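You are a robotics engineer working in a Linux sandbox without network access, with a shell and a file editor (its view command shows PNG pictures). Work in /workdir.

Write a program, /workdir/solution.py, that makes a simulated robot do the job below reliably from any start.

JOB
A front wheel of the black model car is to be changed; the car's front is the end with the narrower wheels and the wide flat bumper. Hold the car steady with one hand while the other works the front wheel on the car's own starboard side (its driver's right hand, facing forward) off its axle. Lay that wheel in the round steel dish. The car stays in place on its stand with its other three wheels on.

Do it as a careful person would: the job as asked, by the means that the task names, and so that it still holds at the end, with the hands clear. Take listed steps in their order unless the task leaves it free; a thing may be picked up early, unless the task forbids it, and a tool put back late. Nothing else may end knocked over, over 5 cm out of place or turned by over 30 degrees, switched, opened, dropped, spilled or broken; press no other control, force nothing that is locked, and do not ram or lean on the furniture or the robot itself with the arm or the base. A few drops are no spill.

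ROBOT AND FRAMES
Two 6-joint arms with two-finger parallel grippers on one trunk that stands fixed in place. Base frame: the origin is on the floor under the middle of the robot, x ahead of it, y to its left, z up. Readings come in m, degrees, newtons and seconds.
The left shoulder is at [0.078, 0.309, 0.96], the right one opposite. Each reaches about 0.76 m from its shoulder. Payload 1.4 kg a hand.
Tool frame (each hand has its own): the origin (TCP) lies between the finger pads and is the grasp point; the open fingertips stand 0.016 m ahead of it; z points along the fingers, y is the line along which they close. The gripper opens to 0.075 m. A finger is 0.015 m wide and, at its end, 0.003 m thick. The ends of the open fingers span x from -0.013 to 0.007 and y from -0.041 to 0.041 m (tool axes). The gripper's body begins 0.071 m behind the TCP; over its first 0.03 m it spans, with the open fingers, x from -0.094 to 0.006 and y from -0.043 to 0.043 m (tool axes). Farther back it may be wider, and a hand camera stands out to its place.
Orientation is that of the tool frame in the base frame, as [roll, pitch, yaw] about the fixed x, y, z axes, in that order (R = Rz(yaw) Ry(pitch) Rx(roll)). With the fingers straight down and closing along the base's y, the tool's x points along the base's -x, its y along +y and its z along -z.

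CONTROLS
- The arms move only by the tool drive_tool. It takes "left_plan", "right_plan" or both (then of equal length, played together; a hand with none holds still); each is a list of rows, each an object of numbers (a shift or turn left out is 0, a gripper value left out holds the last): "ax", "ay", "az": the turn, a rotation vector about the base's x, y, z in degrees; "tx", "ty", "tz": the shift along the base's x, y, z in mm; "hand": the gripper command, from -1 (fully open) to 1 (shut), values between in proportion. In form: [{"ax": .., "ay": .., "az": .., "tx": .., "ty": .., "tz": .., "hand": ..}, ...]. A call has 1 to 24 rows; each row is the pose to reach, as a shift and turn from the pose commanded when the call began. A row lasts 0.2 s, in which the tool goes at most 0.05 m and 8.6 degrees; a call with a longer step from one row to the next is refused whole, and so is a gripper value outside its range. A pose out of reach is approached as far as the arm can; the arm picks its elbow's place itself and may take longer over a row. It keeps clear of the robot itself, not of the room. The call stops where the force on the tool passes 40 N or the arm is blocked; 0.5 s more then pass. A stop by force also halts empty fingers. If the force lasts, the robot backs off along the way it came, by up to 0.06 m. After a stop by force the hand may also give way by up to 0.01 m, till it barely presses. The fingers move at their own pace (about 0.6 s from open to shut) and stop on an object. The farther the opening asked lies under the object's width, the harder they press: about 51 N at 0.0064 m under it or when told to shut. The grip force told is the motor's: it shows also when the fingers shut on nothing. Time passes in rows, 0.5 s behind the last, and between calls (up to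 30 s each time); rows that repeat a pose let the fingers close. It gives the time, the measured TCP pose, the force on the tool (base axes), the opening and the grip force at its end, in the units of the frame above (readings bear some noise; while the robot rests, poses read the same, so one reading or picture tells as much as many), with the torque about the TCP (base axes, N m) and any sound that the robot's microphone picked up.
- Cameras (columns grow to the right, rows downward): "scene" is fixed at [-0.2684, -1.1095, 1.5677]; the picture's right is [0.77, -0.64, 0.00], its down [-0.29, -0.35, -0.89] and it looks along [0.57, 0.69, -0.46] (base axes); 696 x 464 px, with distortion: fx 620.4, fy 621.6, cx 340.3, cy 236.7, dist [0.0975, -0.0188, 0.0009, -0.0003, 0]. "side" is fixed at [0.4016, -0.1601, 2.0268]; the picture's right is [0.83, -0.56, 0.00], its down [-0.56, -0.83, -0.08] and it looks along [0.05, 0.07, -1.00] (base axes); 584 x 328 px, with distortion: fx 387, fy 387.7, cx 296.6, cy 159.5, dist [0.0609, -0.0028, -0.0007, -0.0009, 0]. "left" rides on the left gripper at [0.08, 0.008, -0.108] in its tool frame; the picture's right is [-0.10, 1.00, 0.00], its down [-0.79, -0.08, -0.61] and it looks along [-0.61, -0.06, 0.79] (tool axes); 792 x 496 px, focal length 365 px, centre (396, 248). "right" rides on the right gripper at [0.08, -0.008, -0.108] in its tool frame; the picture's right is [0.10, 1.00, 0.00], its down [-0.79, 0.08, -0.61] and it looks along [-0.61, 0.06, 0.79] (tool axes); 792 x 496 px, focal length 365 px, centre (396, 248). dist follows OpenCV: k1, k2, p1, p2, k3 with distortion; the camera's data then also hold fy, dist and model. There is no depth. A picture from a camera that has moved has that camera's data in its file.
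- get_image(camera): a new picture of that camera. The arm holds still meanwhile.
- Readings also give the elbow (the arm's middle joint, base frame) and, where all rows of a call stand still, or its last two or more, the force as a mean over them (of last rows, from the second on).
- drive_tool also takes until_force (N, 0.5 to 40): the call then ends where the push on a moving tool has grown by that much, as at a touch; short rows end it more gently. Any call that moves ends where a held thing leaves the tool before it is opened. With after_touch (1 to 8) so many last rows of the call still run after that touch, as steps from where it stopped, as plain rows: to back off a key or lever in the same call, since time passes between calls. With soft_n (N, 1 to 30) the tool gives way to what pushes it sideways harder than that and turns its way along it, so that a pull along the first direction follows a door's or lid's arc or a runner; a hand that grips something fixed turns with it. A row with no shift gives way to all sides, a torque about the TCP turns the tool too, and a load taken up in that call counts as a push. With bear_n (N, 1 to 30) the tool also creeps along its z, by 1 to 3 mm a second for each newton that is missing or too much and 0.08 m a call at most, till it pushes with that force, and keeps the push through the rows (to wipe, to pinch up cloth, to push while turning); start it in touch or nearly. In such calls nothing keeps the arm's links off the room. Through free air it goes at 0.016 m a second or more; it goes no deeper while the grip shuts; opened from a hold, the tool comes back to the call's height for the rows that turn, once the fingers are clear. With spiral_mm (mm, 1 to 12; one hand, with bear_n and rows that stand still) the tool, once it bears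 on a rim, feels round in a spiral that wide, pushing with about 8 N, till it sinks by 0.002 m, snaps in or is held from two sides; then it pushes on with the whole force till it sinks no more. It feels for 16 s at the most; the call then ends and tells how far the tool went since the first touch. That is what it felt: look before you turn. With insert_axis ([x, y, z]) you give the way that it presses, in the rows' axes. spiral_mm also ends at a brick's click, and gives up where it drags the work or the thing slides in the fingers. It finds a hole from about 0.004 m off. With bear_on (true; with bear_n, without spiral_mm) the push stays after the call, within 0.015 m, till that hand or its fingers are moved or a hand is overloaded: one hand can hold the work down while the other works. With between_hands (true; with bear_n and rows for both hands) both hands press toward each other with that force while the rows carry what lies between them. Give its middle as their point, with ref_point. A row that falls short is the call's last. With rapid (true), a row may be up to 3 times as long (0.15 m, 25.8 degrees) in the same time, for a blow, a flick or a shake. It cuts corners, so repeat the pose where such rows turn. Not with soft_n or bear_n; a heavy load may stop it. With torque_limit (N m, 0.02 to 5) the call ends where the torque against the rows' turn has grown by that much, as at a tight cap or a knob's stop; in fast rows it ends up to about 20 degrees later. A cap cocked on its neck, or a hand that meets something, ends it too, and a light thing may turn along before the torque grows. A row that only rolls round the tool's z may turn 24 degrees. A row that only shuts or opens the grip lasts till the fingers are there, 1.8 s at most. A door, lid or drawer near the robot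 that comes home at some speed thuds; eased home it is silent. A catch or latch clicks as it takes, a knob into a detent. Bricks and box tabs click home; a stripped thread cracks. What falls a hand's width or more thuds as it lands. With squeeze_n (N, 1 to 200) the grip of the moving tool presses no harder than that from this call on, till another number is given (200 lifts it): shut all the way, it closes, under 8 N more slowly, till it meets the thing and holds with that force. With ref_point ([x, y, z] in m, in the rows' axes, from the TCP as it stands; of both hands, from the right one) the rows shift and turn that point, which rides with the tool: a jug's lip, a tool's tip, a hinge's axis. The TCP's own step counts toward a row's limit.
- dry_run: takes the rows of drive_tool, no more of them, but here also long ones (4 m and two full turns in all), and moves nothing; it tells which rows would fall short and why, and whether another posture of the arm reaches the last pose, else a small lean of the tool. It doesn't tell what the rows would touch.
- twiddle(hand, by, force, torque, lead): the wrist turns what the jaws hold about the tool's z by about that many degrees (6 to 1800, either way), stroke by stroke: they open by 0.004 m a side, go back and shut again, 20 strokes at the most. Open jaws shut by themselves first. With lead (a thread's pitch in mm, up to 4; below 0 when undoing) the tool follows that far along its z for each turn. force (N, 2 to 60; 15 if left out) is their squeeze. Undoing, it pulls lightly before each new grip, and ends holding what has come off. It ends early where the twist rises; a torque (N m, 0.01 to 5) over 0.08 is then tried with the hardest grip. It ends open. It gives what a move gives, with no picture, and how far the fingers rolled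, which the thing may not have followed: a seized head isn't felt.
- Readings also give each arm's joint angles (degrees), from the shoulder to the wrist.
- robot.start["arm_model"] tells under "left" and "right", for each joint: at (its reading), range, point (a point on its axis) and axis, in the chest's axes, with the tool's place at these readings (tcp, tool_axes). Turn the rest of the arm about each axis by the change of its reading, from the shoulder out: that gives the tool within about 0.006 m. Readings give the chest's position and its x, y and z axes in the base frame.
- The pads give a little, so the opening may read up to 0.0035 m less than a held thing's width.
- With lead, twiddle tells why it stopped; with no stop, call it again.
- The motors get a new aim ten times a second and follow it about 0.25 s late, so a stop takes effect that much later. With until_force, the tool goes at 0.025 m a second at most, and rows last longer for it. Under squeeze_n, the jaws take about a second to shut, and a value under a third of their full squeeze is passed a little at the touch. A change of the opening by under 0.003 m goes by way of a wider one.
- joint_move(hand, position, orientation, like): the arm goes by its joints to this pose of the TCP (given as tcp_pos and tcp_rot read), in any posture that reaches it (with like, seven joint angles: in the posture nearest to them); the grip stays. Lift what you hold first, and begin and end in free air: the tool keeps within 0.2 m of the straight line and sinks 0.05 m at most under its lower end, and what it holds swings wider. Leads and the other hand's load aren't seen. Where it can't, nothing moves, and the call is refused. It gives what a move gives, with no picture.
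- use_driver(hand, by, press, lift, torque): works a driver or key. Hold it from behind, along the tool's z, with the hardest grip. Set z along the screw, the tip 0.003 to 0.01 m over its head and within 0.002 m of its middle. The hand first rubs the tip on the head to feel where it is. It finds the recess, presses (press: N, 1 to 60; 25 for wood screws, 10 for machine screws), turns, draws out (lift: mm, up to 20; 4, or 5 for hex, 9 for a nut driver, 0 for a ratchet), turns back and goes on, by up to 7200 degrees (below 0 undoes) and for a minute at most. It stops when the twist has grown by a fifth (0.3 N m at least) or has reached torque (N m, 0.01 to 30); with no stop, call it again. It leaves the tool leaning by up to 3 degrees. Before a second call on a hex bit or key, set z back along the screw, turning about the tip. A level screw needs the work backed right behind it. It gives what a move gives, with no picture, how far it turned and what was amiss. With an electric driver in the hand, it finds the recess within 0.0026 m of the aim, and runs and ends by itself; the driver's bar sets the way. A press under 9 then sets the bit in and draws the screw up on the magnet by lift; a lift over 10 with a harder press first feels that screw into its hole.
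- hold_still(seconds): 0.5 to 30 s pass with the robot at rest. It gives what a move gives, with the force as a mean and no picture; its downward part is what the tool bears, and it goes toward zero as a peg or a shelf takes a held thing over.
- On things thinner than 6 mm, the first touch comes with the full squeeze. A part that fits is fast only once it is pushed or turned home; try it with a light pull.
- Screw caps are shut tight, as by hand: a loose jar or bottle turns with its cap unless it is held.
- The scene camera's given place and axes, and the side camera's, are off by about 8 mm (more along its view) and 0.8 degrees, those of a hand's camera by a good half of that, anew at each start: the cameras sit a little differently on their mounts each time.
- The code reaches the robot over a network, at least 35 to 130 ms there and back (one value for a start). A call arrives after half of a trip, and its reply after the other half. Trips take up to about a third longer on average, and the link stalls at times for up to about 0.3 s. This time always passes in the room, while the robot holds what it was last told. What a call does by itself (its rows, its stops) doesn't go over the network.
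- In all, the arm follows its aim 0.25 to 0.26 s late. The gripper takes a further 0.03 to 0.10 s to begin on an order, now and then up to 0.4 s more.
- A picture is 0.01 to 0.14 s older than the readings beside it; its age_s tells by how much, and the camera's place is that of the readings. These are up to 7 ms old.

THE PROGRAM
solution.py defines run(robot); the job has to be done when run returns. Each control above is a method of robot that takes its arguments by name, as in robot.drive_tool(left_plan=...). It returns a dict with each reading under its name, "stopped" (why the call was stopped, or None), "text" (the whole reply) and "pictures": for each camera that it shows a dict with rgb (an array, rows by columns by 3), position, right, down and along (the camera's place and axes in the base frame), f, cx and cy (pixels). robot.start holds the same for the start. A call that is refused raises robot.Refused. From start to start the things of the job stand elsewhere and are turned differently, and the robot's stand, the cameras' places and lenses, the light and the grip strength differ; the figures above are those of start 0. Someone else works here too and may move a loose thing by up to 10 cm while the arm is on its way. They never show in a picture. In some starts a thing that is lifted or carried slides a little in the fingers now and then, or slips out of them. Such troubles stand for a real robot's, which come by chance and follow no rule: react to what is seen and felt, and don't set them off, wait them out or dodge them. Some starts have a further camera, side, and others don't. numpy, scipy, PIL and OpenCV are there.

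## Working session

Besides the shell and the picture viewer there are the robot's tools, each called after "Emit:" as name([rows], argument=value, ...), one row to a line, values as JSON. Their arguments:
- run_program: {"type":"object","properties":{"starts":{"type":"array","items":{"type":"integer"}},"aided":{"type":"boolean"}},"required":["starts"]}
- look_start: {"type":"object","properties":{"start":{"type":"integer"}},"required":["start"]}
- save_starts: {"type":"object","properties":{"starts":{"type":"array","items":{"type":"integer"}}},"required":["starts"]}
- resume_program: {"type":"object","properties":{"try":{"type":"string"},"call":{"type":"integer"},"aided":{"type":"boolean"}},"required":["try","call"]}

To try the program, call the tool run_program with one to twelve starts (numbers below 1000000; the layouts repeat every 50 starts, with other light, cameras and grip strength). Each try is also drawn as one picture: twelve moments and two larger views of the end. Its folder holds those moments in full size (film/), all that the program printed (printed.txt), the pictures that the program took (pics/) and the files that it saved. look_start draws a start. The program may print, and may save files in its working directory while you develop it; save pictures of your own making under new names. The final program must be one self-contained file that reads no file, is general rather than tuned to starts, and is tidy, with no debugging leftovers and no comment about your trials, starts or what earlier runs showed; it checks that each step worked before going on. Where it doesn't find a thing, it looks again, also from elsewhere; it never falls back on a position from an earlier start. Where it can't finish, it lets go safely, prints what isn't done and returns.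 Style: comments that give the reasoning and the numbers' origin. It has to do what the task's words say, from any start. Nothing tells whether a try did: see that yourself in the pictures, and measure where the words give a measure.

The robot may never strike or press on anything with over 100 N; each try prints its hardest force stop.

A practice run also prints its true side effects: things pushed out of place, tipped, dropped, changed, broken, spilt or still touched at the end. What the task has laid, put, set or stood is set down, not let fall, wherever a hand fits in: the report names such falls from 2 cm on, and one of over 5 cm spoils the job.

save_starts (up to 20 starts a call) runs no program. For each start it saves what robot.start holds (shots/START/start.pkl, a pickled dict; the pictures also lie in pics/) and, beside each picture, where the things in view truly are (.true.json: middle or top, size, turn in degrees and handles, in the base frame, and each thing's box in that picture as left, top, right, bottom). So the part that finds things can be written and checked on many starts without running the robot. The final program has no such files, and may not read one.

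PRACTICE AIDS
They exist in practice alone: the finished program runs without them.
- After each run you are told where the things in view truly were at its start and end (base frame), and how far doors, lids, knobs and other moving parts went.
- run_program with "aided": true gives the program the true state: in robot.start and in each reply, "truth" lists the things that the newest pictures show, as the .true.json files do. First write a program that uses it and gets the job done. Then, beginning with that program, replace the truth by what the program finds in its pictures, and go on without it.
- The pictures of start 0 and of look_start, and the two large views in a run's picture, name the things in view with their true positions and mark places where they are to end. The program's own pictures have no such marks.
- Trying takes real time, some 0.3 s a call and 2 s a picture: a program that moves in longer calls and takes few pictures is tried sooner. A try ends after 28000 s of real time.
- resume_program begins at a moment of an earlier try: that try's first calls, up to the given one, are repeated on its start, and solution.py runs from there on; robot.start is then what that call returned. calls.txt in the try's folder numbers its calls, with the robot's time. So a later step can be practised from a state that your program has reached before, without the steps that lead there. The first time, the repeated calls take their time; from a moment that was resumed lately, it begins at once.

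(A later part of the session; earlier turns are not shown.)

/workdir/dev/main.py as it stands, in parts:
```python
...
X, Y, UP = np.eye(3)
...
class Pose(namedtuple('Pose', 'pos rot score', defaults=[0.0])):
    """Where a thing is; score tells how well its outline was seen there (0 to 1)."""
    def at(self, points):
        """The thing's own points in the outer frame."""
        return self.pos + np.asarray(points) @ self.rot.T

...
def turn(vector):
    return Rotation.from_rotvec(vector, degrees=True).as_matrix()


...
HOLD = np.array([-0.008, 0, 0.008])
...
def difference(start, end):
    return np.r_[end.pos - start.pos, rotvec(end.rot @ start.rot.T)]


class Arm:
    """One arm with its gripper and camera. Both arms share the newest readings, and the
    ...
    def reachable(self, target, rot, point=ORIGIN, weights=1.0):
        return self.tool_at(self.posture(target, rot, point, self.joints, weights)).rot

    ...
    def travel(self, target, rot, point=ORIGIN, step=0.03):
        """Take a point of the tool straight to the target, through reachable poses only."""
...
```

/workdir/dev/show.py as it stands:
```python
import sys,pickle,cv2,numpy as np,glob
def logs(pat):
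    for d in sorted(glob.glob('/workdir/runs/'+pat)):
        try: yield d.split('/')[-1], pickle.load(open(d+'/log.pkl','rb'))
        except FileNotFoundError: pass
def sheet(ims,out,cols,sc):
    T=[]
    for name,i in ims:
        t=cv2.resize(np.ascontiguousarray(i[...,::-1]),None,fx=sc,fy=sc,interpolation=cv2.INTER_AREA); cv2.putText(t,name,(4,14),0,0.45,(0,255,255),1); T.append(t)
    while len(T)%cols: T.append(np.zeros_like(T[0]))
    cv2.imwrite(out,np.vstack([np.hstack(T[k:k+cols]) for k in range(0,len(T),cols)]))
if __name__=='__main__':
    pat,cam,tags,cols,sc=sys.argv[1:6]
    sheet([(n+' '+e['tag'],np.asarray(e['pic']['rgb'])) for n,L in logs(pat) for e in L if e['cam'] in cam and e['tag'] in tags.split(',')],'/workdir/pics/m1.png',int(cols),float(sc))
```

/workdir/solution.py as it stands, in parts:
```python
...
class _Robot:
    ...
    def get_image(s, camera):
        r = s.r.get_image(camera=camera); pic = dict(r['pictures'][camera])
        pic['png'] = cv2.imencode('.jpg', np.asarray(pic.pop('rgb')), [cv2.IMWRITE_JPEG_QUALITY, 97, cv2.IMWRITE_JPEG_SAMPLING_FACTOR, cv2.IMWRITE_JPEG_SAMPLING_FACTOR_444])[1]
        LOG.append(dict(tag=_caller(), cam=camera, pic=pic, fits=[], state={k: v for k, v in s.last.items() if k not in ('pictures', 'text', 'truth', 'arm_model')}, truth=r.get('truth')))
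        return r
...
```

```bash
cd /workdir; cat dev/harness.py; cat dev/drop.py; cat dev/ed.py; cat dev/ends.py; cat dev/best.py; cat runs/047_start324/notes.txt
```

```text
# ---- development harness
import pickle, sys, traceback
_run = run
LOG, NOTES = [], []
_NAMES = {id(v): k for k, v in dict(WHEEL=WHEEL, LOOSE_WHEEL=LOOSE_WHEEL, CAR=CAR, NOSE=NOSE, DISH=DISH).items()}
def _caller():
    f = sys._getframe(2); names = []
    while f and f.f_code.co_name != 'run': names.append(f.f_code.co_name); f = f.f_back
    return '/'.join(n for n in names[::-1] if n not in ('drive', 'look', '_wrapped', '<listcomp>', '<lambda>', 'attempt', 'fetch_wheel', 'loosen_wheel'))
def _meddle(s, kw, who): return kw
class _Robot:
    def __init__(s, r): s.r, s.start, s.Refused, s.last, s.T = r, r.start, r.Refused, r.start, {}
    def drive_tool(s, **kw):
        kw = _meddle(s, kw, _caller())
        r = s.last = s.r.drive_tool(**kw); side = list(kw)[0].split('_')[0]; who = _caller()
        short = [r[k] for k in r if 'reach' in k]; row = kw[side + '_plan'][-1]
        NOTES.append('%.1f %s %s d%s -> %s F%s w%.4f q%s %s' % (r['t'], side[0], who, [round(row[k]) for k in ('tx', 'ty', 'tz')], r[side + '_tcp_pos'], r[side + '_contact_force'], r[side + '_width'], [round(x) for x in r[side + '_joint angles']], r.get('heard', '') + (' L%s' % r['left_tcp_pos'] if side == 'right' and ('pull' in who or 'take_over' in who) else '')))
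        if short or r['stopped'] or r.get('heard', 'pop') != 'pop': print('!!', r['t'], side, who, str(short)[:130], r['stopped'], r.get('heard')); NOTES.append('!! %s %s' % (short, r['stopped']))
        return r
    def get_image(s, camera):
        r = s.r.get_image(camera=camera); pic = dict(r['pictures'][camera])
        pic['png'] = cv2.imencode('.jpg', np.asarray(pic.pop('rgb')), [cv2.IMWRITE_JPEG_QUALITY, 97, cv2.IMWRITE_JPEG_SAMPLING_FACTOR, cv2.IMWRITE_JPEG_SAMPLING_FACTOR_444])[1]
        LOG.append(dict(tag=_caller(), cam=camera, pic=pic, fits=[], state={k: v for k, v in s.last.items() if k not in ('pictures', 'text', 'truth', 'arm_model')}, truth=r.get('truth')))
        return r
_depth = [0]
def _spy(name):
    inner = getattr(View, name)
    def _wrapped(self, model, pose, *a):
        _depth[0] += 1; out = inner(self, model, pose, *a); _depth[0] -= 1
        if not _depth[0]:
            LOG[-1]['mount'] = (self.pos - LOG[-1]['pic']['position']) @ self.axes
            LOG[-1]['fits'].append((_NAMES.get(id(model)), tuple(pose), tuple(out), name, a))
            NOTES.append('    #%d %s %s %s %.2f d%s r%s' % (len(LOG) - 1, LOG[-1]['tag'], _NAMES.get(id(model)), out.pos.round(4), out.score, ((out.pos - pose.pos) * 1000).round(), rotvec(out.rot).round(1)))
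        return out
    setattr(View, name, _wrapped)
_spy('refine'); _spy('search')
def run(robot):
    np.set_printoptions(precision=4, suppress=True)
    try: _run(_Robot(robot))
    finally:
        pickle.dump(LOG, open('log.pkl', 'wb')); open('notes.txt', 'w').write('\n'.join(NOTES) + '\n')

def _meddle(s, kw, who):
    dish = [t for t in s.start['truth'] if 'dish' in t['name']][0]
    key = int(round(dish['centre'][0] * 1000))
    where, frac = min({697: (0, 0.35), 688: (0, 0.5), 655: (0, 0.65), 679: (0, 0.8), 578: (0, 1.0), 567: (1, 0.35), 553: (1, 0.7), 474: (1, 0.7)}.items(), key=lambda kv: abs(kv[0] - key))[1]
    rows = kw.get('right_plan', [])
    if ['take_over_bench', 'sight_dish/bring_over'][where] in who and (len(rows) > 8 if where else rows[-1]['tx'] > 100) and not hasattr(s, 'dropped'):
        s.dropped = True
        k = int(round(len(rows) * frac)); print('drop', where, 'at', k, 'of', len(rows))
        s.r.drive_tool(right_plan=rows[:k] + [dict(rows[k - 1], hand=-1)] * 4)
        return dict(right_plan=[dict(tx=0, ty=0, tz=0, hand=1)] * 4)
    return kw
class Ed:
    def __init__(s,p='/workdir/dev/main.py'): s.p=p; s.s=open(p).read()
    def rep(s,a,b):
        assert s.s.count(a)==1,(s.s.count(a),a); s.s=s.s.replace(a,b)
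    def between(s,a,b,new):
        i=s.s.index(a); j=s.s.index(b,i) if b else len(s.s); s.s=s.s[:i]+new+s.s[j:]
    def save(s): open(s.p,'w').write(s.s)
import sys,glob,cv2,numpy as np
sys.path.insert(0,'/workdir/dev')
from show import sheet
ims=[]
for p in sys.argv[1:]:
    for d in sorted(glob.glob('/workdir/runs/'+p)):
        f=sorted(glob.glob(d+'/film/*.png'))[-1]
        ims.append((d.split('/')[-1],np.ascontiguousarray(cv2.imread(f)[120:400,130:,::-1])))
sheet(ims,'/workdir/pics/m1.png',3,0.8)
import sys; sys.path.insert(0,'/workdir/dev')
from see import *
ims=[]
for a in sys.argv[3:]:
    pat,which=a.split(':')
    for n,L in load(pat):
        idx=eval('list(%s)'%which) if which[0] in 'r[(' else [i for i,e in enumerate(L) if which in e['tag']]
        for i in idx:
            if i>=len(L): continue
            e=L[i]; fs={}
            for f in e['fits']:
                if f[0] and (f[0] not in fs or f[2][2]>fs[f[0]][2][2]): fs[f[0]]=f
            ims.append(('%s #%d %s %s'%(n[9:],i,e['tag'][-14:],' '.join('%.2f'%f[2][2] for f in fs.values())),draw(view(e),[(f[0],Pose(*f[2]),(0,255,255)) for f in fs.values()])[:400,100:700]))
sheet(ims,'/workdir/pics/m1.png',int(sys.argv[1]),float(sys.argv[2]))
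1.2 r withdraw/grip d[0, 0, 0] -> [0.3024, -0.15, 1.0173] F[0.5, -0.4, -0.1] w0.0750 q[28, 11, 0, 84, 84, 90, 28] 
2.4 l calibrate/grip d[0, 0, 0] -> [0.2787, 0.4388, 1.0108] F[0.2, -0.7, 0.8] w0.0750 q[-28, 6, 0, 92, 82, 90, -28] 
5.3 l calibrate/stand_by/travel d[51, -239, 99] -> [0.3267, 0.1995, 1.1116] F[0.5, -0.6, 3.7] w0.0750 q[35, -33, 0, 116, 40, 120, 18] 
6.5 r calibrate/grip d[0, 0, 0] -> [0.3024, -0.15, 1.0173] F[-0.1, -0.5, 0.0] w0.0750 q[28, 11, 0, 84, 84, 90, 28] 
9.5 r calibrate/stand_by/travel d[28, -50, 93] -> [0.331, -0.1994, 1.1092] F[2.3, 0.1, 3.2] w0.0750 q[35, -32, 0, 116, 40, 120, 18] 
11.6 l find_car/stand_by/travel d[3, -39, -1] -> [0.3309, 0.1602, 1.1093] F[-2.8, 2.3, -4.9] w0.0750 q[30, -2, 0, 77, 78, 98, 16] 
    #2 find_car CAR [0.441  0.1708 0.9234] 0.32 d[ 2.  4. 22.] r[   3.5    7.5 -173.9]
    #2 find_car CAR [0.4395 0.1711 0.9258] 0.34 d[-1.  0.  2.] r[   5.7    8.3 -173.7]
    #2 find_car CAR [ 0.4404 -0.107   0.9103] 0.46 d[23. -5.  9.] r[-4.6 -1.2  8.8]
    #2 find_car CAR [ 0.4406 -0.1073  0.9101] 0.46 d[ 0. -0. -0.] r[-4.9 -1.4  8.7]
14.9 r find_dish/stand_by/travel d[-1, -201, 1] -> [0.3282, -0.3996, 1.1095] F[0.6, 1.9, -1.7] w0.0750 q[-22, -6, 0, 81, 78, 82, -16] 
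    #3 find_dish DISH [ 0.5258 -0.4226  0.9016] 0.87 d[-71.   1.  -9.] r[-0.9 -0.3  0. ]
17.7 r stand_by/travel d[2, 232, 1] -> [0.3277, -0.17, 1.108] F[-1.8, -1.7, -2.3] w0.0750 q[26, -8, 0, 85, 71, 90, 0] 
    #4  CAR [ 0.4324 -0.096   0.9087] 0.35 d[-8. 11. -1.] r[-0.9 -2.6  4.6]
22.4 r face_wheel/travel d[13, 63, -69] -> [0.3456, -0.1071, 1.0453] F[1.0, -2.5, 2.9] w0.0750 q[43, -34, 0, 149, -13, 118, 41] 
24.1 r face_wheel/travel d[-5, 0, -137] -> [0.3379, -0.1029, 0.9067] F[-1.0, -0.4, 4.8] w0.0750 q[45, -5, 0, 169, -58, 121, 43] 
    #5 face_wheel WHEEL [ 0.4349 -0.095   0.9034] 0.77 d[ 2.  1. -5.] r[ 1.5 -1.5  5.4]
26.3 r face_wheel/settle/travel d[37, 1, -3] -> [0.3725, -0.1039, 0.8991] F[-2.8, -0.8, 2.6] w0.0750 q[38, 6, 0, 165, -68, 114, 40] 
27.0 r face_wheel/settle/nudge d[2, 1, 3] -> [0.3753, -0.102, 0.9008] F[-1.3, 0.5, -3.5] w0.0750 q[38, 6, 0, 165, -67, 114, 40] 
    #6 face_wheel WHEEL [ 0.4343 -0.0968  0.9036] 0.70 d[-1. -2.  0.] r[-0.4  0.5  5.8]
28.9 l touch_deck/grip d[0, 0, 0] -> [0.3311, 0.1602, 1.1095] F[-1.9, 1.6, -1.2] w0.0000 q[30, -2, 0, 77, 78, 98, 16] 
31.9 l touch_deck/travel d[130, -191, -54] -> [0.463, -0.0303, 1.058] F[-8.2, 7.7, -6.1] w0.0000 q[43, 39, 0, 39, 67, 92, -35] 
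    #7 touch_deck NOSE [ 0.4212 -0.1151  0.8999] 0.53 d[-19.  -8. -10.] r[-5.5  3.3  6. ]
34.2 l touch_deck/travel d[9, -33, -89] -> [0.4728, -0.0636, 0.9722] F[-1.8, 2.1, -0.2] w0.0000 q[45, 45, 0, 48, 55, 92, -34] 
    #8 touch_deck NOSE [ 0.4235 -0.1092  0.8993] 0.63 d[ 2.  6. -1.] r[-5.5  3.1  6.1]
    #8 touch_deck LOOSE_WHEEL [ 0.4231 -0.109   0.8994] 0.86 d[-0.  0.  0.] r[-5.9  3.4  5.4]
36.7 l touch_deck/travel d[11, -3, -34] -> [0.4818, -0.0669, 0.9368] F[-0.7, 1.1, 0.2] w0.0000 q[44, 47, 0, 51, 50, 92, -34] 
38.3 l touch_deck/travel d[2, 1, -17] -> [0.4825, -0.068, 0.9304] F[3.9, -4.8, 7.3] w0.0000 q[44, 46, 0, 56, 45, 93, -34] 
39.6 l touch_deck/press_deck/press d[-15, 11, -31] -> [0.4819, -0.0683, 0.9284] F[-4.1, 2.6, 7.8] w0.0000 q[44, 46, 0, 57, 44, 93, -34] 
40.6 r grip_wheel/sight/settle/travel d[12, 4, -3] -> [0.3879, -0.0984, 0.9013] F[-2.2, -0.9, 1.8] w0.0750 q[37, 10, 0, 162, -70, 113, 40] 
41.4 r grip_wheel/sight/settle/nudge d[0, 0, -2] -> [0.3885, -0.0981, 0.8993] F[-2.4, -0.9, 2.1] w0.0750 q[37, 10, 0, 162, -70, 113, 40] 
    #9 grip_wheel/sight WHEEL [ 0.4337 -0.0976  0.9039] 0.69 d[-1. -1.  0.] r[-1.  -0.7  5.9]
43.0 r grip_wheel/settle/travel d[1, -21, 30] -> [0.3932, -0.118, 0.9309] F[1.6, 1.8, -4.1] w0.0750 q[33, -2, 0, 162, -60, 108, 39] 
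44.1 r grip_wheel/sight/settle/travel d[32, 10, -13] -> [0.422, -0.1093, 0.918] F[-3.5, -0.7, 1.0] w0.0750 q[31, 7, 0, 156, -61, 107, 39] 
44.9 r grip_wheel/sight/settle/nudge d[2, 1, 0] -> [0.4237, -0.1083, 0.9176] F[-2.5, -0.8, -1.6] w0.0750 q[31, 8, 0, 156, -61, 107, 39] 
    #10 grip_wheel/sight WHEEL [ 0.4328 -0.0971  0.9042] 0.59 d[-1.  1.  0.] r[ 0.3 -0.8  5.4]
46.1 r grip_wheel/sight/settle/travel d[-1, 13, -18] -> [0.4242, -0.0968, 0.8998] F[-1.9, -3.2, 3.6] w0.0750 q[33, 14, 0, 155, -67, 109, 38] 
46.9 r grip_wheel/sight/settle/nudge d[-1, 1, 0] -> [0.4234, -0.0954, 0.8979] F[-1.9, -3.8, 0.9] w0.0750 q[33, 15, 0, 155, -67, 109, 39] 
47.6 r grip_wheel/sight/settle/nudge d[0, 0, 1] -> [0.423, -0.0941, 0.8985] F[-0.4, -2.4, 0.8] w0.0750 q[34, 15, 0, 155, -67, 109, 39] 
    #11 grip_wheel/sight WHEEL [ 0.4334 -0.0956  0.9043] 0.64 d[1. 1. 0.] r[ 0.3 -1.3  6.1]
49.2 r grip_wheel/grip d[0, 0, 0] -> [0.4232, -0.0945, 0.8985] F[-0.5, -1.9, 0.2] w0.0688 q[34, 15, 0, 155, -67, 109, 39] 
50.6 l press_deck/press d[4, 20, -41] -> [0.4839, -0.0675, 0.9259] F[-7.2, -0.6, 17.6] w0.0000 q[44, 46, 0, 57, 45, 93, -34] 
51.4 r pull_wheel/nudge d[-5, -1, 0] -> [0.4232, -0.0943, 0.8986] F[7.9, 1.7, 0.2] w0.0688 q[34, 15, 0, 155, -67, 110, 39]  L[0.4839, -0.0675, 0.9258]
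52.1 r pull_wheel/nudge d[-5, -1, 0] -> [0.4229, -0.0942, 0.8988] F[12.6, 2.7, -0.5] w0.0688 q[34, 15, 0, 155, -67, 110, 39]  L[0.4838, -0.0676, 0.9259]
52.9 r pull_wheel/nudge d[-5, -1, 0] -> [0.4099, -0.0954, 0.8953] F[1.4, -0.7, 0.0] w0.0688 q[35, 14, 0, 158, -68, 110, 39] pop L[0.4841, -0.0676, 0.9258]
54.3 r take_over_bench/travel d[-33, -4, 6] -> [0.3766, -0.0995, 0.903] F[2.9, 0.8, -3.2] w0.0688 q[39, 7, 0, 164, -67, 114, 40]  L[0.4847, -0.0678, 0.9258]
55.7 r take_over_bench/travel d[7, -35, 33] -> [0.3801, -0.1363, 0.9317] F[1.5, 2.9, -4.5] w0.0688 q[28, -15, 0, 152, -19, 102, 42]  L[0.4851, -0.0679, 0.9258]
58.5 r take_over_bench/travel d[152, -101, 22] -> [0.5347, -0.2323, 0.9626] F[-12.9, 0.1, -4.5] w0.0688 q[2, 49, 0, 39, 80, 82, 34]  L[0.4914, -0.0683, 0.9257]
60.4 l withdraw/back_out d[11, -32, 71] -> [0.4904, -0.0699, 0.9303] F[3.6, -4.3, 4.7] w0.0000 q[44, 46, 0, 58, 42, 94, -34] 
61.9 l withdraw/back_out/travel d[-18, 6, 62] -> [0.4684, -0.0579, 0.9805] F[-2.0, 3.2, -1.6] w0.0000 q[44, 46, 0, 44, 60, 92, -34] 
63.9 l withdraw/back_out/travel d[-5, 28, 97] -> [0.4619, -0.0331, 1.0659] F[3.1, -2.6, 0.8] w0.0000 q[43, 37, 0, 41, 66, 92, -36] 
66.9 l withdraw/stand_by/travel d[-132, 193, 44] -> [0.3329, 0.1614, 1.1175] F[-2.4, -0.3, -4.2] w0.0000 q[29, 0, 0, 74, 80, 98, 15] 
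71.2 r lay_in_dish/sight_dish/bring_over/travel d[-17, -196, 2] -> [0.517, -0.4304, 0.9586] F[6.9, -3.4, 2.1] w0.0688 q[-26, 42, 0, 56, 79, 76, 102] 
    #13 lay_in_dish/sight_dish/look_past_wheel WHEEL [ 0.516  -0.4357  0.9517] 0.68 d[1. 0. 3.] r[ 72.   67.5 -73.8]
    #13 lay_in_dish/sight_dish/look_past_wheel DISH [ 0.5265 -0.423   0.8956] 0.77 d[ 1. -0. -6.] r[-1.  -0.5  0. ]
73.2 r lay_in_dish/bring_over/travel d[9, 13, -27] -> [0.5252, -0.4214, 0.9385] F[-2.7, 1.2, 0.4] w0.0688 q[-25, 48, 0, 51, 80, 75, 91] 
    #14 lay_in_dish/look_past_wheel WHEEL [ 0.5252 -0.4271  0.9317] 0.67 d[-0. -0.  0.] r[ 64.6  71.9 -65.1]
    #14 lay_in_dish/look_past_wheel DISH [ 0.5275 -0.4197  0.8928] 0.76 d[ 1.  3. -3.] r[-1.1 -0.2  0. ]
75.3 r lay_in_dish/bring_over/travel d[2, 7, -35] -> [0.5258, -0.4149, 0.9012] F[-9.4, 4.2, -2.0] w0.0688 q[-24, 48, 0, 59, 72, 74, 90] 
    #15 lay_in_dish/look_past_wheel WHEEL [ 0.5259 -0.4207  0.8939] 0.43 d[-0. -0. -0.] r[ 65.7  74.8 -64. ]
    #15 lay_in_dish/look_past_wheel DISH [ 0.5272 -0.4196  0.8925] 0.82 d[-0.  0. -0.] r[-1.9 -0.2  0. ]
77.0 r lay_in_dish/bring_over/travel d[1, 1, -7] -> [0.529, -0.4142, 0.8963] F[5.1, -3.5, 0.1] w0.0688 q[-24, 48, 0, 60, 70, 74, 90] 
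77.8 r lay_in_dish/set_down/nudge d[0, 0, -5] -> [0.5299, -0.4137, 0.893] F[0.0, -1.2, 1.3] w0.0688 q[-24, 48, 0, 61, 69, 74, 90] 
78.6 r lay_in_dish/set_down/nudge d[0, 0, -5] -> [0.5295, -0.4126, 0.8875] F[4.9, -3.2, 1.2] w0.0688 q[-24, 48, 0, 62, 68, 74, 90] 
79.3 r lay_in_dish/set_down/nudge d[0, 0, -5] -> [0.5297, -0.4126, 0.8866] F[3.3, -3.0, 4.1] w0.0688 q[-24, 48, 0, 62, 68, 74, 90] 
80.9 r lay_in_dish/set_down/grip d[0, 0, 0] -> [0.5292, -0.4132, 0.8872] F[1.0, -0.3, 0.3] w0.0750 q[-24, 48, 0, 62, 68, 74, 90] 
82.8 r lay_in_dish/set_down/travel d[-5, -9, 58] -> [0.5265, -0.4158, 0.9363] F[-1.1, 0.6, -0.6] w0.0750 q[-24, 48, 0, 51, 80, 74, 90] 
    #16 lay_in_dish/set_down WHEEL [ 0.5256 -0.4179  0.931 ] 0.29 d[-1.  4.  1.] r[ 68.4  76.6 -56.6]
84.1 r withdraw/grip d[0, 0, 0] -> [0.5266, -0.4158, 0.9362] F[-2.0, 2.6, -2.0] w0.0750 q[-24, 48, 0, 51, 80, 74, 90] 
85.3 r withdraw/back_out/travel d[-33, -6, 49] -> [0.4963, -0.4247, 0.9829] F[0.7, 0.2, -0.1] w0.0750 q[-27, 40, 0, 55, 83, 74, 87] 
90.3 r wheel_in_dish/find_dish/stand_by/travel d[-166, 25, 127] -> [0.3279, -0.4029, 1.1132] F[0.2, 0.1, -0.1] w0.0750 q[-23, -4, 0, 78, 80, 82, -16] 
    #17 wheel_in_dish/find_dish DISH [ 0.5225 -0.421   0.9048] 0.86 d[-74.   5.   3.] r[-1.1  0.8 -0. ]
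    #17 wheel_in_dish/find_dish LOOSE_WHEEL [ 0.5276 -0.4171  0.9017] 0.69 d[5. 4. 8.] r[-1.  85.7 -0.9]
```

```bash
cd /workdir; sed -n 312,532p dev/main.py
```

```text
        self.mount = ORIGIN  # the camera's offset from its given place, in its own axes
        self.held = None     # the wheel's pose in the tool frame while it is gripped
        self.way_out = []    # tool poses that lead back into free air, the nearest last
        self.heard = ''      # the sounds during the last move

    @property
    def tool(self):
        rot = Rotation.from_euler('xyz', self.readings[self.side + '_tcp_rot'], degrees=True)
        return Pose(np.array(self.readings[self.side + '_tcp_pos']), rot.as_matrix())

    @property
    def joints(self):
        return np.array(self.readings[self.side + '_joint angles'])[self.live]

    @property
    def width(self):
        return self.readings[self.side + '_width']

    def bearing(self, point):
        return heading(point - self.pivots[0])

    def tool_at(self, joints):
        link = Pose(ORIGIN, np.eye(3))
        for pivot, rot in zip(self.pivots, turn(self.axes * (joints - self.zero)[:, None])):
            link = link.carry(Pose(pivot - rot @ pivot, rot))
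        return link.carry(self.zero_tool)

    def posture(self, target, rot, point, start, weights=1.0):
        """Joints that put a point of the tool on the target, as near to rot as reach allows."""
        def miss(joints):
            tool = self.tool_at(joints)
            return np.r_[(tool.at(point) - target) * 5000, rotvec(tool.rot @ rot.T) * weights]
        start = np.clip(start, self.low + 1, self.high - 1)
        return least_squares(miss, start, bounds=(self.low, self.high)).x

    def reachable(self, target, rot, point=ORIGIN, weights=1.0):
        return self.tool_at(self.posture(target, rot, point, self.joints, weights)).rot

    def drive(self, changes, **hand):
        """Play rows of (shift, turn), each counted from the present command."""
        rows = [dict(zip(('tx', 'ty', 'tz', 'ax', 'ay', 'az'),
                         np.r_[change[:3] * 1000, change[3:]].tolist()), **hand)
                for change in changes]
        try:
            reply = self.robot.drive_tool(**{self.side + '_plan': rows})
        except self.robot.Refused as why:
            raise Setback(f'a move of the {self.side} arm was refused: {why}') from why
        self.readings.update(reply)
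        self.heard = str(reply.get('heard', ''))
        if reply['stopped']:
            self.leans.clear()  # a stop puts both hands' commands back on their tools
            raise Setback(f'the {self.side} arm was stopped: {reply["stopped"]}')

    def travel(self, target, rot, point=ORIGIN, step=0.03):
        """Take a point of the tool straight to the target, through reachable poses only."""
        tool, joints = self.tool, self.joints
        here = Pose(tool.at(point), tool.rot)
        path = ramp(difference(here, Pose(target, self.reachable(target, rot, point))), step)
        rows = []
        for change in path[:24]:
            joints = self.posture(here.pos + change[:3], turn(change[3:]) @ here.rot, point, joints)
            rows.append(difference(tool, self.tool_at(joints)))
        self.drive(rows)
        if len(path) > 24:
            self.travel(target, rot, point, step)

    def nudge(self, shift):
        self.drive(ramp(np.r_[shift, ORIGIN], 0.01))

    def settle(self, target, rot, tolerance):
        """Travel slowly, then work off what friction has left, short of overshooting.
        The nudges add up to 2 cm at most, so that an obstacle is only pressed lightly."""
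        self.travel(target, rot, step=0.012)
        for _ in range(4):
            miss = target - self.tool.pos
            if np.linalg.norm(miss) < tolerance:
                break
            self.nudge(miss * min(0.7, 0.005 / np.linalg.norm(miss)))

    def grip(self, command):
        self.drive(np.zeros((3, 6)), hand=command)

    def press(self, force):
        """Have the fingertips, which rest on something, push with this force: command
        each joint ahead by what it gives under the load. From 0.1 rad (5.7 degrees) on
        the arm may count as blocked, so the force is cut down to stay below that."""
        joints = self.joints
        levers = np.array([self.tool_at(joints + d).at(TIP) - self.tool_at(joints - d).at(TIP)
                           for d in np.eye(6) / 2]) / np.radians(1)
        give = np.degrees(levers @ force / STIFFNESS)
        give /= max(1, np.abs(give).max() / 5.6)
        lean = difference(self.tool_at(joints), self.tool_at(joints + give))
        self.drive(ramp(lean - self.leans.get(self.side, 0), 0.012))
        self.leans[self.side] = lean

    def back_out(self):
        if self.side in self.leans:
            self.drive(ramp(-self.leans.pop(self.side), 0.012))
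        while self.way_out:
            pose = self.way_out.pop()
            self.travel(pose.pos, pose.rot, step=0.02)

    def look(self):
        """A new picture, without what the hand covers."""
        view = View(self.robot.get_image(camera=self.side)['pictures'][self.side], self.mount)
        finger = FINGER + Y * self.width / 2
        for solid in (finger, finger * [1, -1, 1], PALM):
            view.hide(self.tool.at(solid))
        return view

    def stand_by(self, y, yaw, pitch=27):
        """Go to a place high before the bench; at this pitch the camera overlooks it."""
        self.travel(np.array([0.33, y, 1.11]), pointing(pitch, yaw))


# ------------------------------------------------------------- looking round

# Scores from which a fit is believed. They are lower where black parts lie behind the
# thing, so that less of its outline shows.
CAR_SEEN, WHEEL_SEEN, WHEEL_IN_HAND = 0.32, 0.38, 0.5
DISH_SEEN, LOOSE_WHEEL_SEEN, LOOSE_WHEEL_NEAR = 0.58, 0.5, 0.7

# Places (y, yaw) to look from, in turn: the left arm's for the car, the right's for the dish.
CAR_LOOKOUTS = [(0.16, -12), (0.26, -30), (0.22, 10)]
DISH_LOOKOUTS = [(-0.40, -5), (-0.20, 5), (-0.46, -25), (-0.30, -30)]


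def calibrate(arm, y):
    """Find where the camera sits on its mount, from the open fingertips against the wall."""
    arm.grip(OPEN)
    for pitch in (62, 72, 54):
        arm.stand_by(y, 0, pitch)
        view = arm.look()
        grey = np.exp(view.log).mean(2)
        across, misses = [], []
        for tip in arm.tool.at(box((0.003,), (-0.0385, 0.0385), (0.016,))):
            corner = np.int32(view.project(tip)) - 50
            patch = grey[corner[1]:corner[1] + 110, corner[0]:corner[0] + 100]
            labels, _ = ndimage.label(patch < 0.5 * np.percentile(patch, 75))
            # The finger comes up from below, and is the darkest thing there.
            rows, columns = np.nonzero(labels == labels[60:].flat[patch[60:].argmin()])
            ray = view.ray(corner + [columns[rows <= rows.min() + 3].mean(), rows.min()])
            across.append(np.eye(3) - np.outer(ray, ray) / (ray @ ray))
            misses.append(across[-1] @ (tip - view.pos))
        across, misses = np.vstack(across), np.concatenate(misses)
        offset = np.linalg.lstsq(across, misses, rcond=None)[0]
        # One shift of the camera puts both rays through their tips only if both are right.
        if np.linalg.norm(across @ offset - misses) < 0.002 and np.linalg.norm(offset) < 0.035:
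            arm.mount = arm.mount + offset @ view.axes
            return
    raise Setback(f'the {arm.side} camera cannot make out its fingertips')


def believed(fit, least, name):
    if fit.score < least:
        raise Setback(f'{name} is not to be seen')
    return fit


def find_car(arm):
    fits = []
    for lookout in CAR_LOOKOUTS:
        arm.stand_by(*lookout)
        fits.append(spot_car(arm.look()))
        if fits[-1].score > 0.43:  # more than a car fitted back to front can score
            break
    return believed(likeliest(fits), CAR_SEEN, 'the car')


def find_dish(arm, height):
    """Search the bench for a rim at about this height. Returns the dish and the picture."""
    for y, yaw in DISH_LOOKOUTS:
        arm.stand_by(y, yaw)
        view = arm.look()
        ahead = np.r_[arm.tool.pos[:2], height] + turn(UP * yaw) @ X * 0.27
        dish = view.search(DISH, Pose(ahead, np.eye(3)), (0.22, 0.28, 0.045), (2, 2, 0))
        if dish.score > DISH_SEEN:
            return dish, view
    raise Setback('the dish is not to be seen')


# ------------------------------------------------------- taking the wheel off

def face_wheel(arm, wheel):
    """Bring the open hand before the wheel. Returns the wheel and the hand's orientation."""
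    axle = wheel.rot @ X
    # Nearly along the axle, and twisted about it so that the hand's body leans away
    # from the other hand.
    rot = turn(axle * 34) @ pointing(76, heading(axle))
    # The gap of 6 cm to the fingertips covers the error of a look from afar.
    before = wheel.pos - axle * 0.092
    for place in (before + UP * 0.13, before):
        arm.travel(place, rot)
        arm.way_out.append(Pose(place, rot))
    found = believed(arm.look().search(WHEEL, wheel, 0.05, 2), WHEEL_SEEN, 'the wheel')
    arm.way_out[-1] = Pose(found.pos - axle * 0.07, rot)
    arm.settle(found.pos - axle * 0.06, rot, 0.003)
    found = arm.look().refine(WHEEL, wheel._replace(pos=found.pos), 0.005, 2)
    return wheel._replace(pos=believed(found, WHEEL_SEEN, 'the wheel').pos), rot


def touch_deck(arm, car):
    """Rest the shut fingertips on the front deck. Returns the car as this hand sees it,
    and the turn by which the wheel is steered, which shows best from above."""
    # The pitch keeps the wide fingers off the shock tower, and grows where reach demands.
    # With less roll the camera would meet the battery, with more the body the other hand.
    rot = pointing(32, arm.bearing(car.at(DECK)), 38)
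    rot = arm.reachable(car.at(DECK) + UP * 0.02, rot, TIP)
    arm.grip(SHUT)
    for back, above, span in ((0.09, 0.04, 0.04), (0.025, 0.025, 0.015)):
        arm.travel(car.at(DECK) - rot @ UP * back + UP * above, rot, TIP)
        arm.way_out.append(Pose(arm.tool.pos + UP * 0.02, rot))
        view = arm.look()
        car = believed(view.search(NOSE, car, span, 3), CAR_SEEN, 'the car')
    wheel = believed(view.refine(LOOSE_WHEEL, car, 0.005, (2, 2, 10)), LOOSE_WHEEL_SEEN, 'the wheel')
    arm.travel(car.at(DECK) + UP * 0.015, rot, TIP, 0.01)
    arm.travel(car.at(DECK) - UP * 0.003, rot, TIP, 0.005)
    press_deck(arm, car, -UP * 5)
    return car, turn(UP * heading(car.relate(wheel).rot @ X))
```

```bash
cd /workdir; ls runs/047_start324 runs/047_start324/film; for d in runs/04[67]_*; do echo $d; grep -E "press_deck/press|take_over_bench|pop" $d/notes.txt | sed -E 's/q\[[^]]*\]//' | awk '{print}' | cut -c1-190 | tail -5; done
```

```text
runs/047_start324:
calls.txt
film
film.png
log.pkl
notes.txt
pics
printed.txt
solution.py

runs/047_start324/film:
00_0s.png
01_5s.png
02_18s.png
03_24s.png
04_38s.png
05_44s.png
06_54s.png
07_60s.png
08_73s.png
09_79s.png
10_90s.png
11_90s.png
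runs/046_start303
52.1 l press_deck/press d[1, 12, -40] -> [0.5452, -0.0191, 0.927] F[-7.1, 2.8, 15.3] w0.0000  
54.5 r pull_wheel/nudge d[-5, 0, 0] -> [0.4552, -0.0402, 0.9075] F[4.6, 0.9, -0.4] w0.0690  pop L[0.5453, -0.0193, 0.9268]
55.9 r take_over_bench/travel d[-36, -1, 5] -> [0.4173, -0.0409, 0.9081] F[6.0, 3.3, -2.9] w0.0690   L[0.5456, -0.0195, 0.9268]
57.2 r take_over_bench/travel d[7, -36, 39] -> [0.4198, -0.0775, 0.9445] F[0.7, 1.6, -4.7] w0.0690   L[0.5457, -0.0194, 0.9267]
59.5 r take_over_bench/travel d[144, -113, 17] -> [0.5682, -0.1876, 0.9757] F[-13.6, -0.2, -5.5] w0.0690   L[0.5462, -0.0195, 0.9267]
runs/046_start306
49.6 l press_deck/press d[4, 17, -40] -> [0.492, -0.0711, 0.9275] F[-4.2, -1.4, 17.0] w0.0000  
52.0 r pull_wheel/nudge d[-5, 0, 0] -> [0.412, -0.0941, 0.8911] F[2.7, -0.2, 0.9] w0.0689  pop L[0.4921, -0.0712, 0.9273]
53.4 r take_over_bench/travel d[-33, -3, 6] -> [0.3811, -0.0973, 0.9001] F[2.0, -0.2, -4.7] w0.0693   L[0.4924, -0.0713, 0.9274]
54.7 r take_over_bench/travel d[3, -35, 32] -> [0.3784, -0.1322, 0.9241] F[-1.2, 1.4, -5.1] w0.0686   L[0.4927, -0.0712, 0.9277]
57.5 r take_over_bench/travel d[147, -111, 24] -> [0.5294, -0.241, 0.9589] F[-11.0, 0.8, -3.1] w0.0686   L[0.4932, -0.0714, 0.9277]
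runs/046_start307
53.9 l press_deck/press d[1, 14, -38] -> [0.494, -0.0204, 0.927] F[-3.8, -1.0, 18.3] w0.0000  
56.2 r pull_wheel/nudge d[-5, 0, 0] -> [0.3992, -0.0356, 0.9173] F[2.3, 1.5, -0.4] w0.0694  pop L[0.4941, -0.0205, 0.9269]
57.6 r take_over_bench/travel d[-36, -2, 5] -> [0.3636, -0.0368, 0.9214] F[3.4, 2.3, -3.4] w0.0694   L[0.4944, -0.0206, 0.9269]
58.9 r take_over_bench/travel d[4, -36, 35] -> [0.3631, -0.0753, 0.9513] F[-1.1, -0.4, -5.4] w0.0694   L[0.4948, -0.0207, 0.9268]
61.6 r take_over_bench/travel d[144, -113, 21] -> [0.511, -0.1844, 0.9835] F[-8.4, -0.4, -4.5] w0.0694   L[0.4953, -0.0208, 0.9268]
runs/046_start319
52.5 l press_deck/press d[1, 14, -40] -> [0.5428, -0.0222, 0.9309] F[-3.2, -1.2, 17.5] w0.0000  
54.9 r pull_wheel/nudge d[-5, 0, 0] -> [0.4609, -0.0444, 0.8929] F[2.3, 0.7, 0.9] w0.0694  pop L[0.5429, -0.0224, 0.9306]
56.4 r take_over_bench/travel d[-32, -2, 6] -> [0.4289, -0.0469, 0.8965] F[2.5, 1.4, -0.4] w0.0694   L[0.5431, -0.0225, 0.9306]
57.6 r take_over_bench/travel d[4, -35, 37] -> [0.4297, -0.0822, 0.9312] F[-0.6, 0.3, -2.3] w0.0694   L[0.5436, -0.0227, 0.9302]
60.0 r take_over_bench/travel d[142, -114, 17] -> [0.5749, -0.1942, 0.9571] F[-13.4, -0.3, -3.2] w0.0694   L[0.5441, -0.0228, 0.9302]
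runs/046_start325
54.2 l press_deck/press d[-1, 9, -34] -> [0.4957, 0.0323, 0.9278] F[-7.0, 2.1, 18.0] w0.0000  
56.9 r pull_wheel/nudge d[-5, 0, 0] -> [0.4013, 0.0114, 0.9049] F[1.8, 1.7, 0.0] w0.0689  pop L[0.4958, 0.032, 0.9276]
58.4 r take_over_bench/travel d[-33, -2, 6] -> [0.3676, 0.0098, 0.9104] F[2.0, 2.5, -0.9] w0.0689   L[0.4961, 0.0319, 0.9276]
59.7 r take_over_bench/travel d[5, -36, 35] -> [0.3691, -0.0281, 0.9408] F[-1.5, -1.1, -5.3] w0.0689   L[0.4963, 0.0319, 0.9276]
62.7 r take_over_bench/travel d[143, -113, 21] -> [0.5137, -0.1399, 0.9705] F[-10.5, -1.8, -3.8] w0.0689   L[0.4972, 0.0316, 0.9277]
runs/046_start341
54.0 l press_deck/press d[1, 20, -42] -> [0.5946, -0.0588, 0.9147] F[-8.0, 3.6, 13.6] w0.0000  
55.6 r pull_wheel/nudge d[-5, 0, 0] -> [0.5202, -0.0943, 0.8859] F[2.3, 1.1, 0.0] w0.0689  pop L[0.5948, -0.059, 0.9147]
57.0 r take_over_bench/travel d[-38, -1, 5] -> [0.4804, -0.0953, 0.8879] F[5.4, 1.4, 0.4] w0.0689   L[0.595, -0.0591, 0.9146]
58.3 r take_over_bench/travel d[6, -36, 37] -> [0.4832, -0.1316, 0.9235] F[1.8, 1.8, -4.0] w0.0689   L[0.5954, -0.0591, 0.9146]
60.5 r take_over_bench/travel d[143, -111, 15] -> [0.6282, -0.2419, 0.9515] F[-12.9, -0.2, -4.1] w0.0689   L[0.5961, -0.0594, 0.9145]
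runs/047_start315
62.1 l press_deck/press d[-1, 7, -40] -> [0.5965, 0.0364, 0.9239] F[-8.8, 3.4, 14.9] w0.0000  
63.8 r pull_wheel/nudge d[-5, 0, 0] -> [0.5194, 0.0049, 0.886] F[4.2, 0.5, -0.4] w0.0686  pop L[0.5967, 0.0363, 0.9237]
65.3 r take_over_bench/travel d[-37, -1, 5] -> [0.4834, 0.0026, 0.8886] F[3.5, 2.3, -0.2] w0.0686   L[0.597, 0.0362, 0.9238]
66.6 r take_over_bench/travel d[3, -34, 37] -> [0.4831, -0.0317, 0.9241] F[-0.8, 0.8, -4.6] w0.0686   L[0.5973, 0.0361, 0.9235]
68.8 r take_over_bench/travel d[141, -116, 15] -> [0.6275, -0.147, 0.9525] F[-6.2, -1.3, -1.3] w0.0686   L[0.598, 0.0361, 0.9235]
runs/047_start320
50.4 l press_deck/press d[-1, 14, -36] -> [0.5004, -0.0025, 0.913] F[-6.5, 0.9, 16.3] w0.0000  
52.9 r pull_wheel/nudge d[-5, 0, 0] -> [0.4068, -0.0403, 0.9026] F[2.6, 0.0, -0.2] w0.0689  pop L[0.5006, -0.0028, 0.9128]
54.4 r take_over_bench/travel d[-34, -3, 5] -> [0.374, -0.0432, 0.9068] F[3.0, 2.7, 0.4] w0.0689   L[0.501, -0.0031, 0.9128]
55.6 r take_over_bench/travel d[4, -36, 36] -> [0.3726, -0.0809, 0.9376] F[-1.4, 0.1, -3.6] w0.0689   L[0.5013, -0.0033, 0.9128]
58.5 r take_over_bench/travel d[147, -111, 21] -> [0.5225, -0.1897, 0.9676] F[-13.6, -0.4, -5.4] w0.0689   L[0.5018, -0.0036, 0.9128]
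runs/047_start323
59.1 l press_deck/press d[1, 16, -40] -> [0.5402, -0.0247, 0.931] F[-10.0, 3.0, 13.5] w0.0000  
61.7 r pull_wheel/nudge d[-5, 0, 0] -> [0.4513, -0.042, 0.9045] F[3.1, 1.2, 0.8] w0.0686  pop L[0.5404, -0.0249, 0.9308]
63.2 r take_over_bench/travel d[-31, -3, 7] -> [0.4202, -0.0454, 0.9099] F[2.3, 2.2, 0.4] w0.0686   L[0.5406, -0.025, 0.9308]
64.5 r take_over_bench/travel d[6, -35, 36] -> [0.4228, -0.0795, 0.9445] F[0.6, 0.1, -3.3] w0.0686   L[0.5408, -0.025, 0.9309]
67.0 r take_over_bench/travel d[146, -110, 17] -> [0.5681, -0.1896, 0.9702] F[-13.9, -0.7, -5.3] w0.0686   L[0.5413, -0.0251, 0.931]
runs/047_start324
50.6 l press_deck/press d[4, 20, -41] -> [0.4839, -0.0675, 0.9259] F[-7.2, -0.6, 17.6] w0.0000  
52.9 r pull_wheel/nudge d[-5, -1, 0] -> [0.4099, -0.0954, 0.8953] F[1.4, -0.7, 0.0] w0.0688  pop L[0.4841, -0.0676, 0.9258]
54.3 r take_over_bench/travel d[-33, -4, 6] -> [0.3766, -0.0995, 0.903] F[2.9, 0.8, -3.2] w0.0688   L[0.4847, -0.0678, 0.9258]
55.7 r take_over_bench/travel d[7, -35, 33] -> [0.3801, -0.1363, 0.9317] F[1.5, 2.9, -4.5] w0.0688   L[0.4851, -0.0679, 0.9258]
58.5 r take_over_bench/travel d[152, -101, 22] -> [0.5347, -0.2323, 0.9626] F[-12.9, 0.1, -4.5] w0.0688   L[0.4914, -0.0683, 0.9257]
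runs/047_start326
56.8 l press_deck/press d[3, 24, -42] -> [0.5385, -0.0738, 0.9304] F[-10.0, 4.9, 13.0] w0.0000  
59.5 r pull_wheel/nudge d[-5, 0, 0] -> [0.4602, -0.0952, 0.8878] F[2.0, 1.0, 1.7] w0.0688  pop L[0.5387, -0.074, 0.9304]
61.0 r take_over_bench/travel d[-33, -5, 7] -> [0.4271, -0.1006, 0.8919] F[3.1, 0.0, -0.5] w0.0688   L[0.539, -0.0741, 0.9304]
62.4 r take_over_bench/travel d[7, -34, 38] -> [0.4308, -0.1349, 0.9284] F[-0.1, 0.6, -5.7] w0.0688   L[0.5391, -0.0742, 0.9307]
64.8 r take_over_bench/travel d[149, -105, 17] -> [0.582, -0.2383, 0.9567] F[-11.5, 1.0, -4.1] w0.0688   L[0.5396, -0.0743, 0.9307]
runs/047_start327
52.6 l press_deck/press d[3, 20, -40] -> [0.4935, -0.0525, 0.9184] F[-10.7, 5.0, 16.4] w0.0000  
55.0 r pull_wheel/nudge d[-5, -1, 0] -> [0.4093, -0.0964, 0.8951] F[2.2, 1.0, 0.1] w0.0694  pop L[0.4938, -0.0529, 0.9183]
56.4 r take_over_bench/travel d[-33, -6, 6] -> [0.3777, -0.1021, 0.9008] F[3.6, 0.6, -6.0] w0.0694   L[0.494, -0.0529, 0.9182]
57.7 r take_over_bench/travel d[7, -34, 35] -> [0.3804, -0.1367, 0.9316] F[-0.7, 1.0, -4.0] w0.0694   L[0.4943, -0.053, 0.9182]
60.4 r take_over_bench/travel d[156, -97, 19] -> [0.5399, -0.2313, 0.9611] F[-11.2, -0.5, -4.1] w0.0694   L[0.4951, -0.0534, 0.9181]
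```

```bash
cd /workdir; python -c "
import cv2,numpy as np
ims=[cv2.imread('runs/047_start324/film/'+f) for f in ['05_44s.png','06_54s.png','07_60s.png','11_90s.png']]
print([i.shape for i in ims])
ims=[cv2.resize(i[100:380,200:620],None,fx=1.8,fy=1.8) for i in ims]
cv2.imwrite('pics/m1.png',np.vstack([np.hstack(ims[:2]),np.hstack(ims[2:])]))
"; cat runs/047_start324/printed.txt; ls runs/047_start324/pics
```

```text
[(400, 640, 3), (400, 640, 3), (400, 640, 3), (400, 640, 3)]
The starboard front wheel is off the car and lies in the dish.
000_left.json
000_left.png
000_right.json
000_right.png
000_scene.json
000_scene.png
000_side.json
000_side.png
005_left.json
005_left.png
008_right.json
008_right.png
011_left.json
011_left.png
013_right.json
013_right.png
016_right.json
016_right.png
020_right.json
020_right.png
023_right.json
023_right.png
027_left.json
027_left.png
029_left.json
029_left.png
036_right.json
036_right.png
041_right.json
041_right.png
045_right.json
045_right.png
049_left.json
049_left.png
064_right.json
064_right.png
067_right.json
067_right.png
069_right.json
069_right.png
077_right.json
077_right.png
083_right.json
083_right.png
```

View /workdir/pics/m1.png

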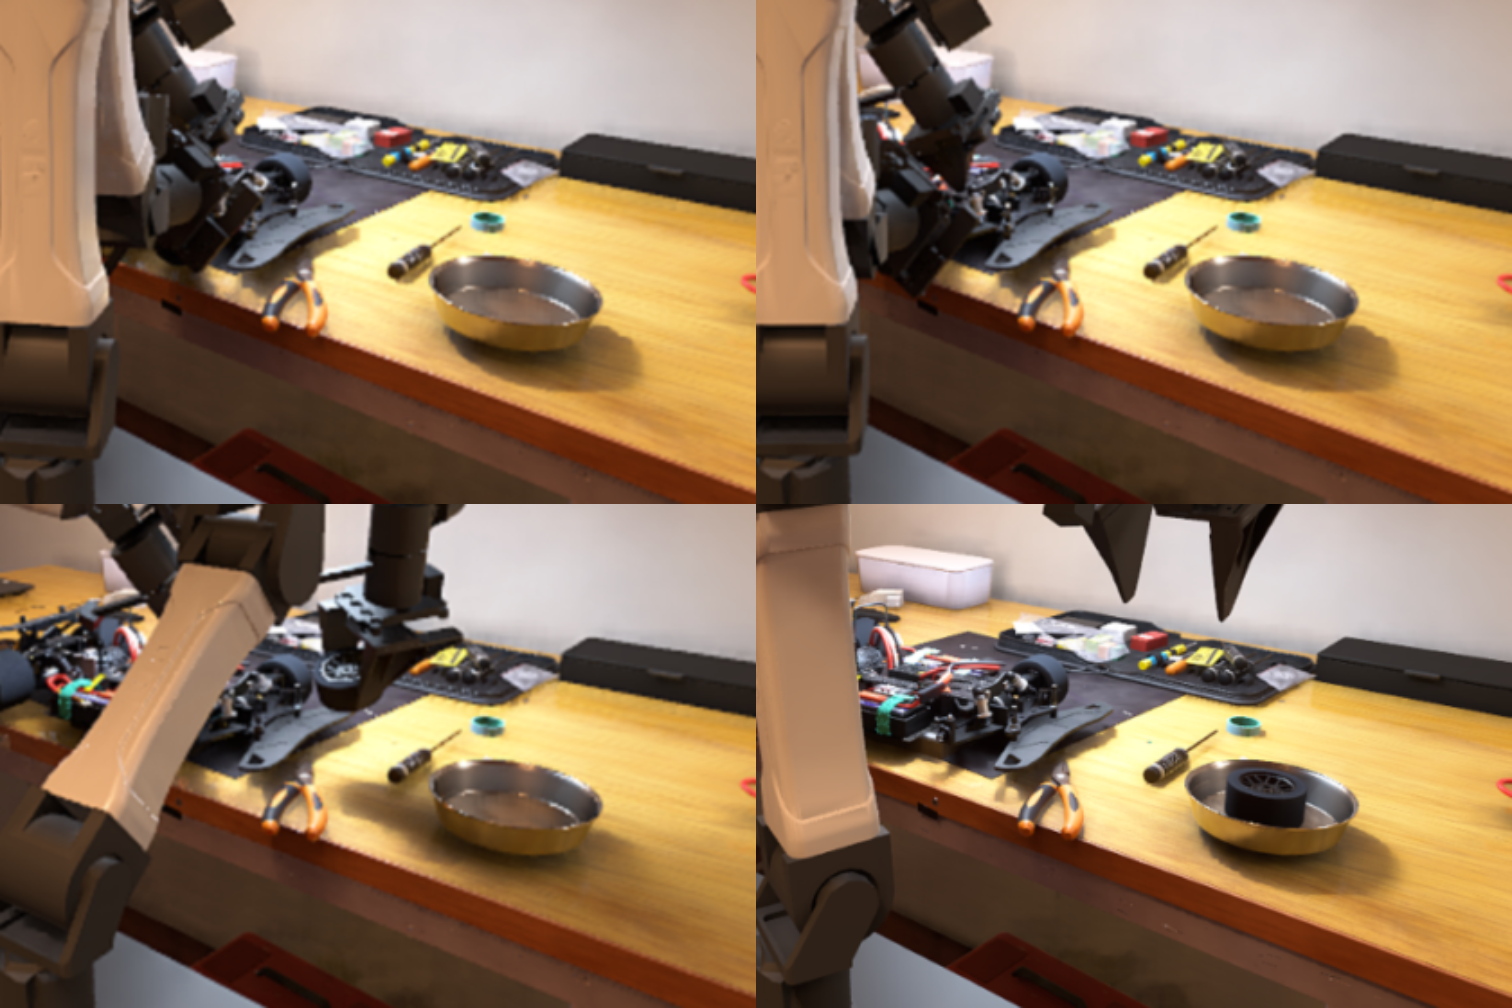

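```bash
cd /workdir; sed -n 46,62p runs/047_start324/calls.txt | cut -c1-1500
```

```text
46 55.7 s drive_tool
47 58.5 s drive_tool
48 60.4 s drive_tool
49 61.9 s drive_tool
50 63.9 s drive_tool
51 66.9 s drive_tool
52 71.2 s drive_tool
53 71.2 s get_image
54 73.2 s drive_tool
55 73.2 s get_image
56 75.3 s drive_tool
57 75.3 s get_image
58 77.0 s drive_tool
59 77.8 s drive_tool
60 78.6 s drive_tool
61 79.3 s drive_tool
62 80.9 s drive_tool
```

```bash
cd /workdir; cat > dev/t_swing.py <<'EOF'

def run(robot):
    np.set_printoptions(precision=4, suppress=True)
    print([k for k in robot.start])
    shared = dict(robot.start), {}
    right = Arm(robot, 'right', *shared)
    seat = Pose(np.array([0.4334, -0.0956, 0.9043]), turn(UP * 6.6))
    aft = seat.rot @ Y
    tool = right.tool
    here = Pose(tool.at(HOLD), tool.rot)
    end = Pose(seat.at((0.09, -0.155, 0.042)), turn(aft * 75) @ tool.rot)
    end = Pose(end.pos, right.reachable(end.pos, end.rot, HOLD))
    d = difference(here, end)
    for f in np.linspace(0, 1, 9)[1:]:
        right.travel(here.pos + f * d[:3], turn(f * d[3:]) @ here.rot, HOLD)
        r = right.readings
        print(f, r['right_tcp_pos'], r['right_contact_force'], r['left_tcp_pos'], r['left_contact_force'], r['right_elbow'], r['left_elbow'])
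        robot.get_image(camera='side'); robot.get_image(camera='scene')
EOF
cat dev/main.py dev/t_swing.py > solution.py
```

```text
(no output)
```

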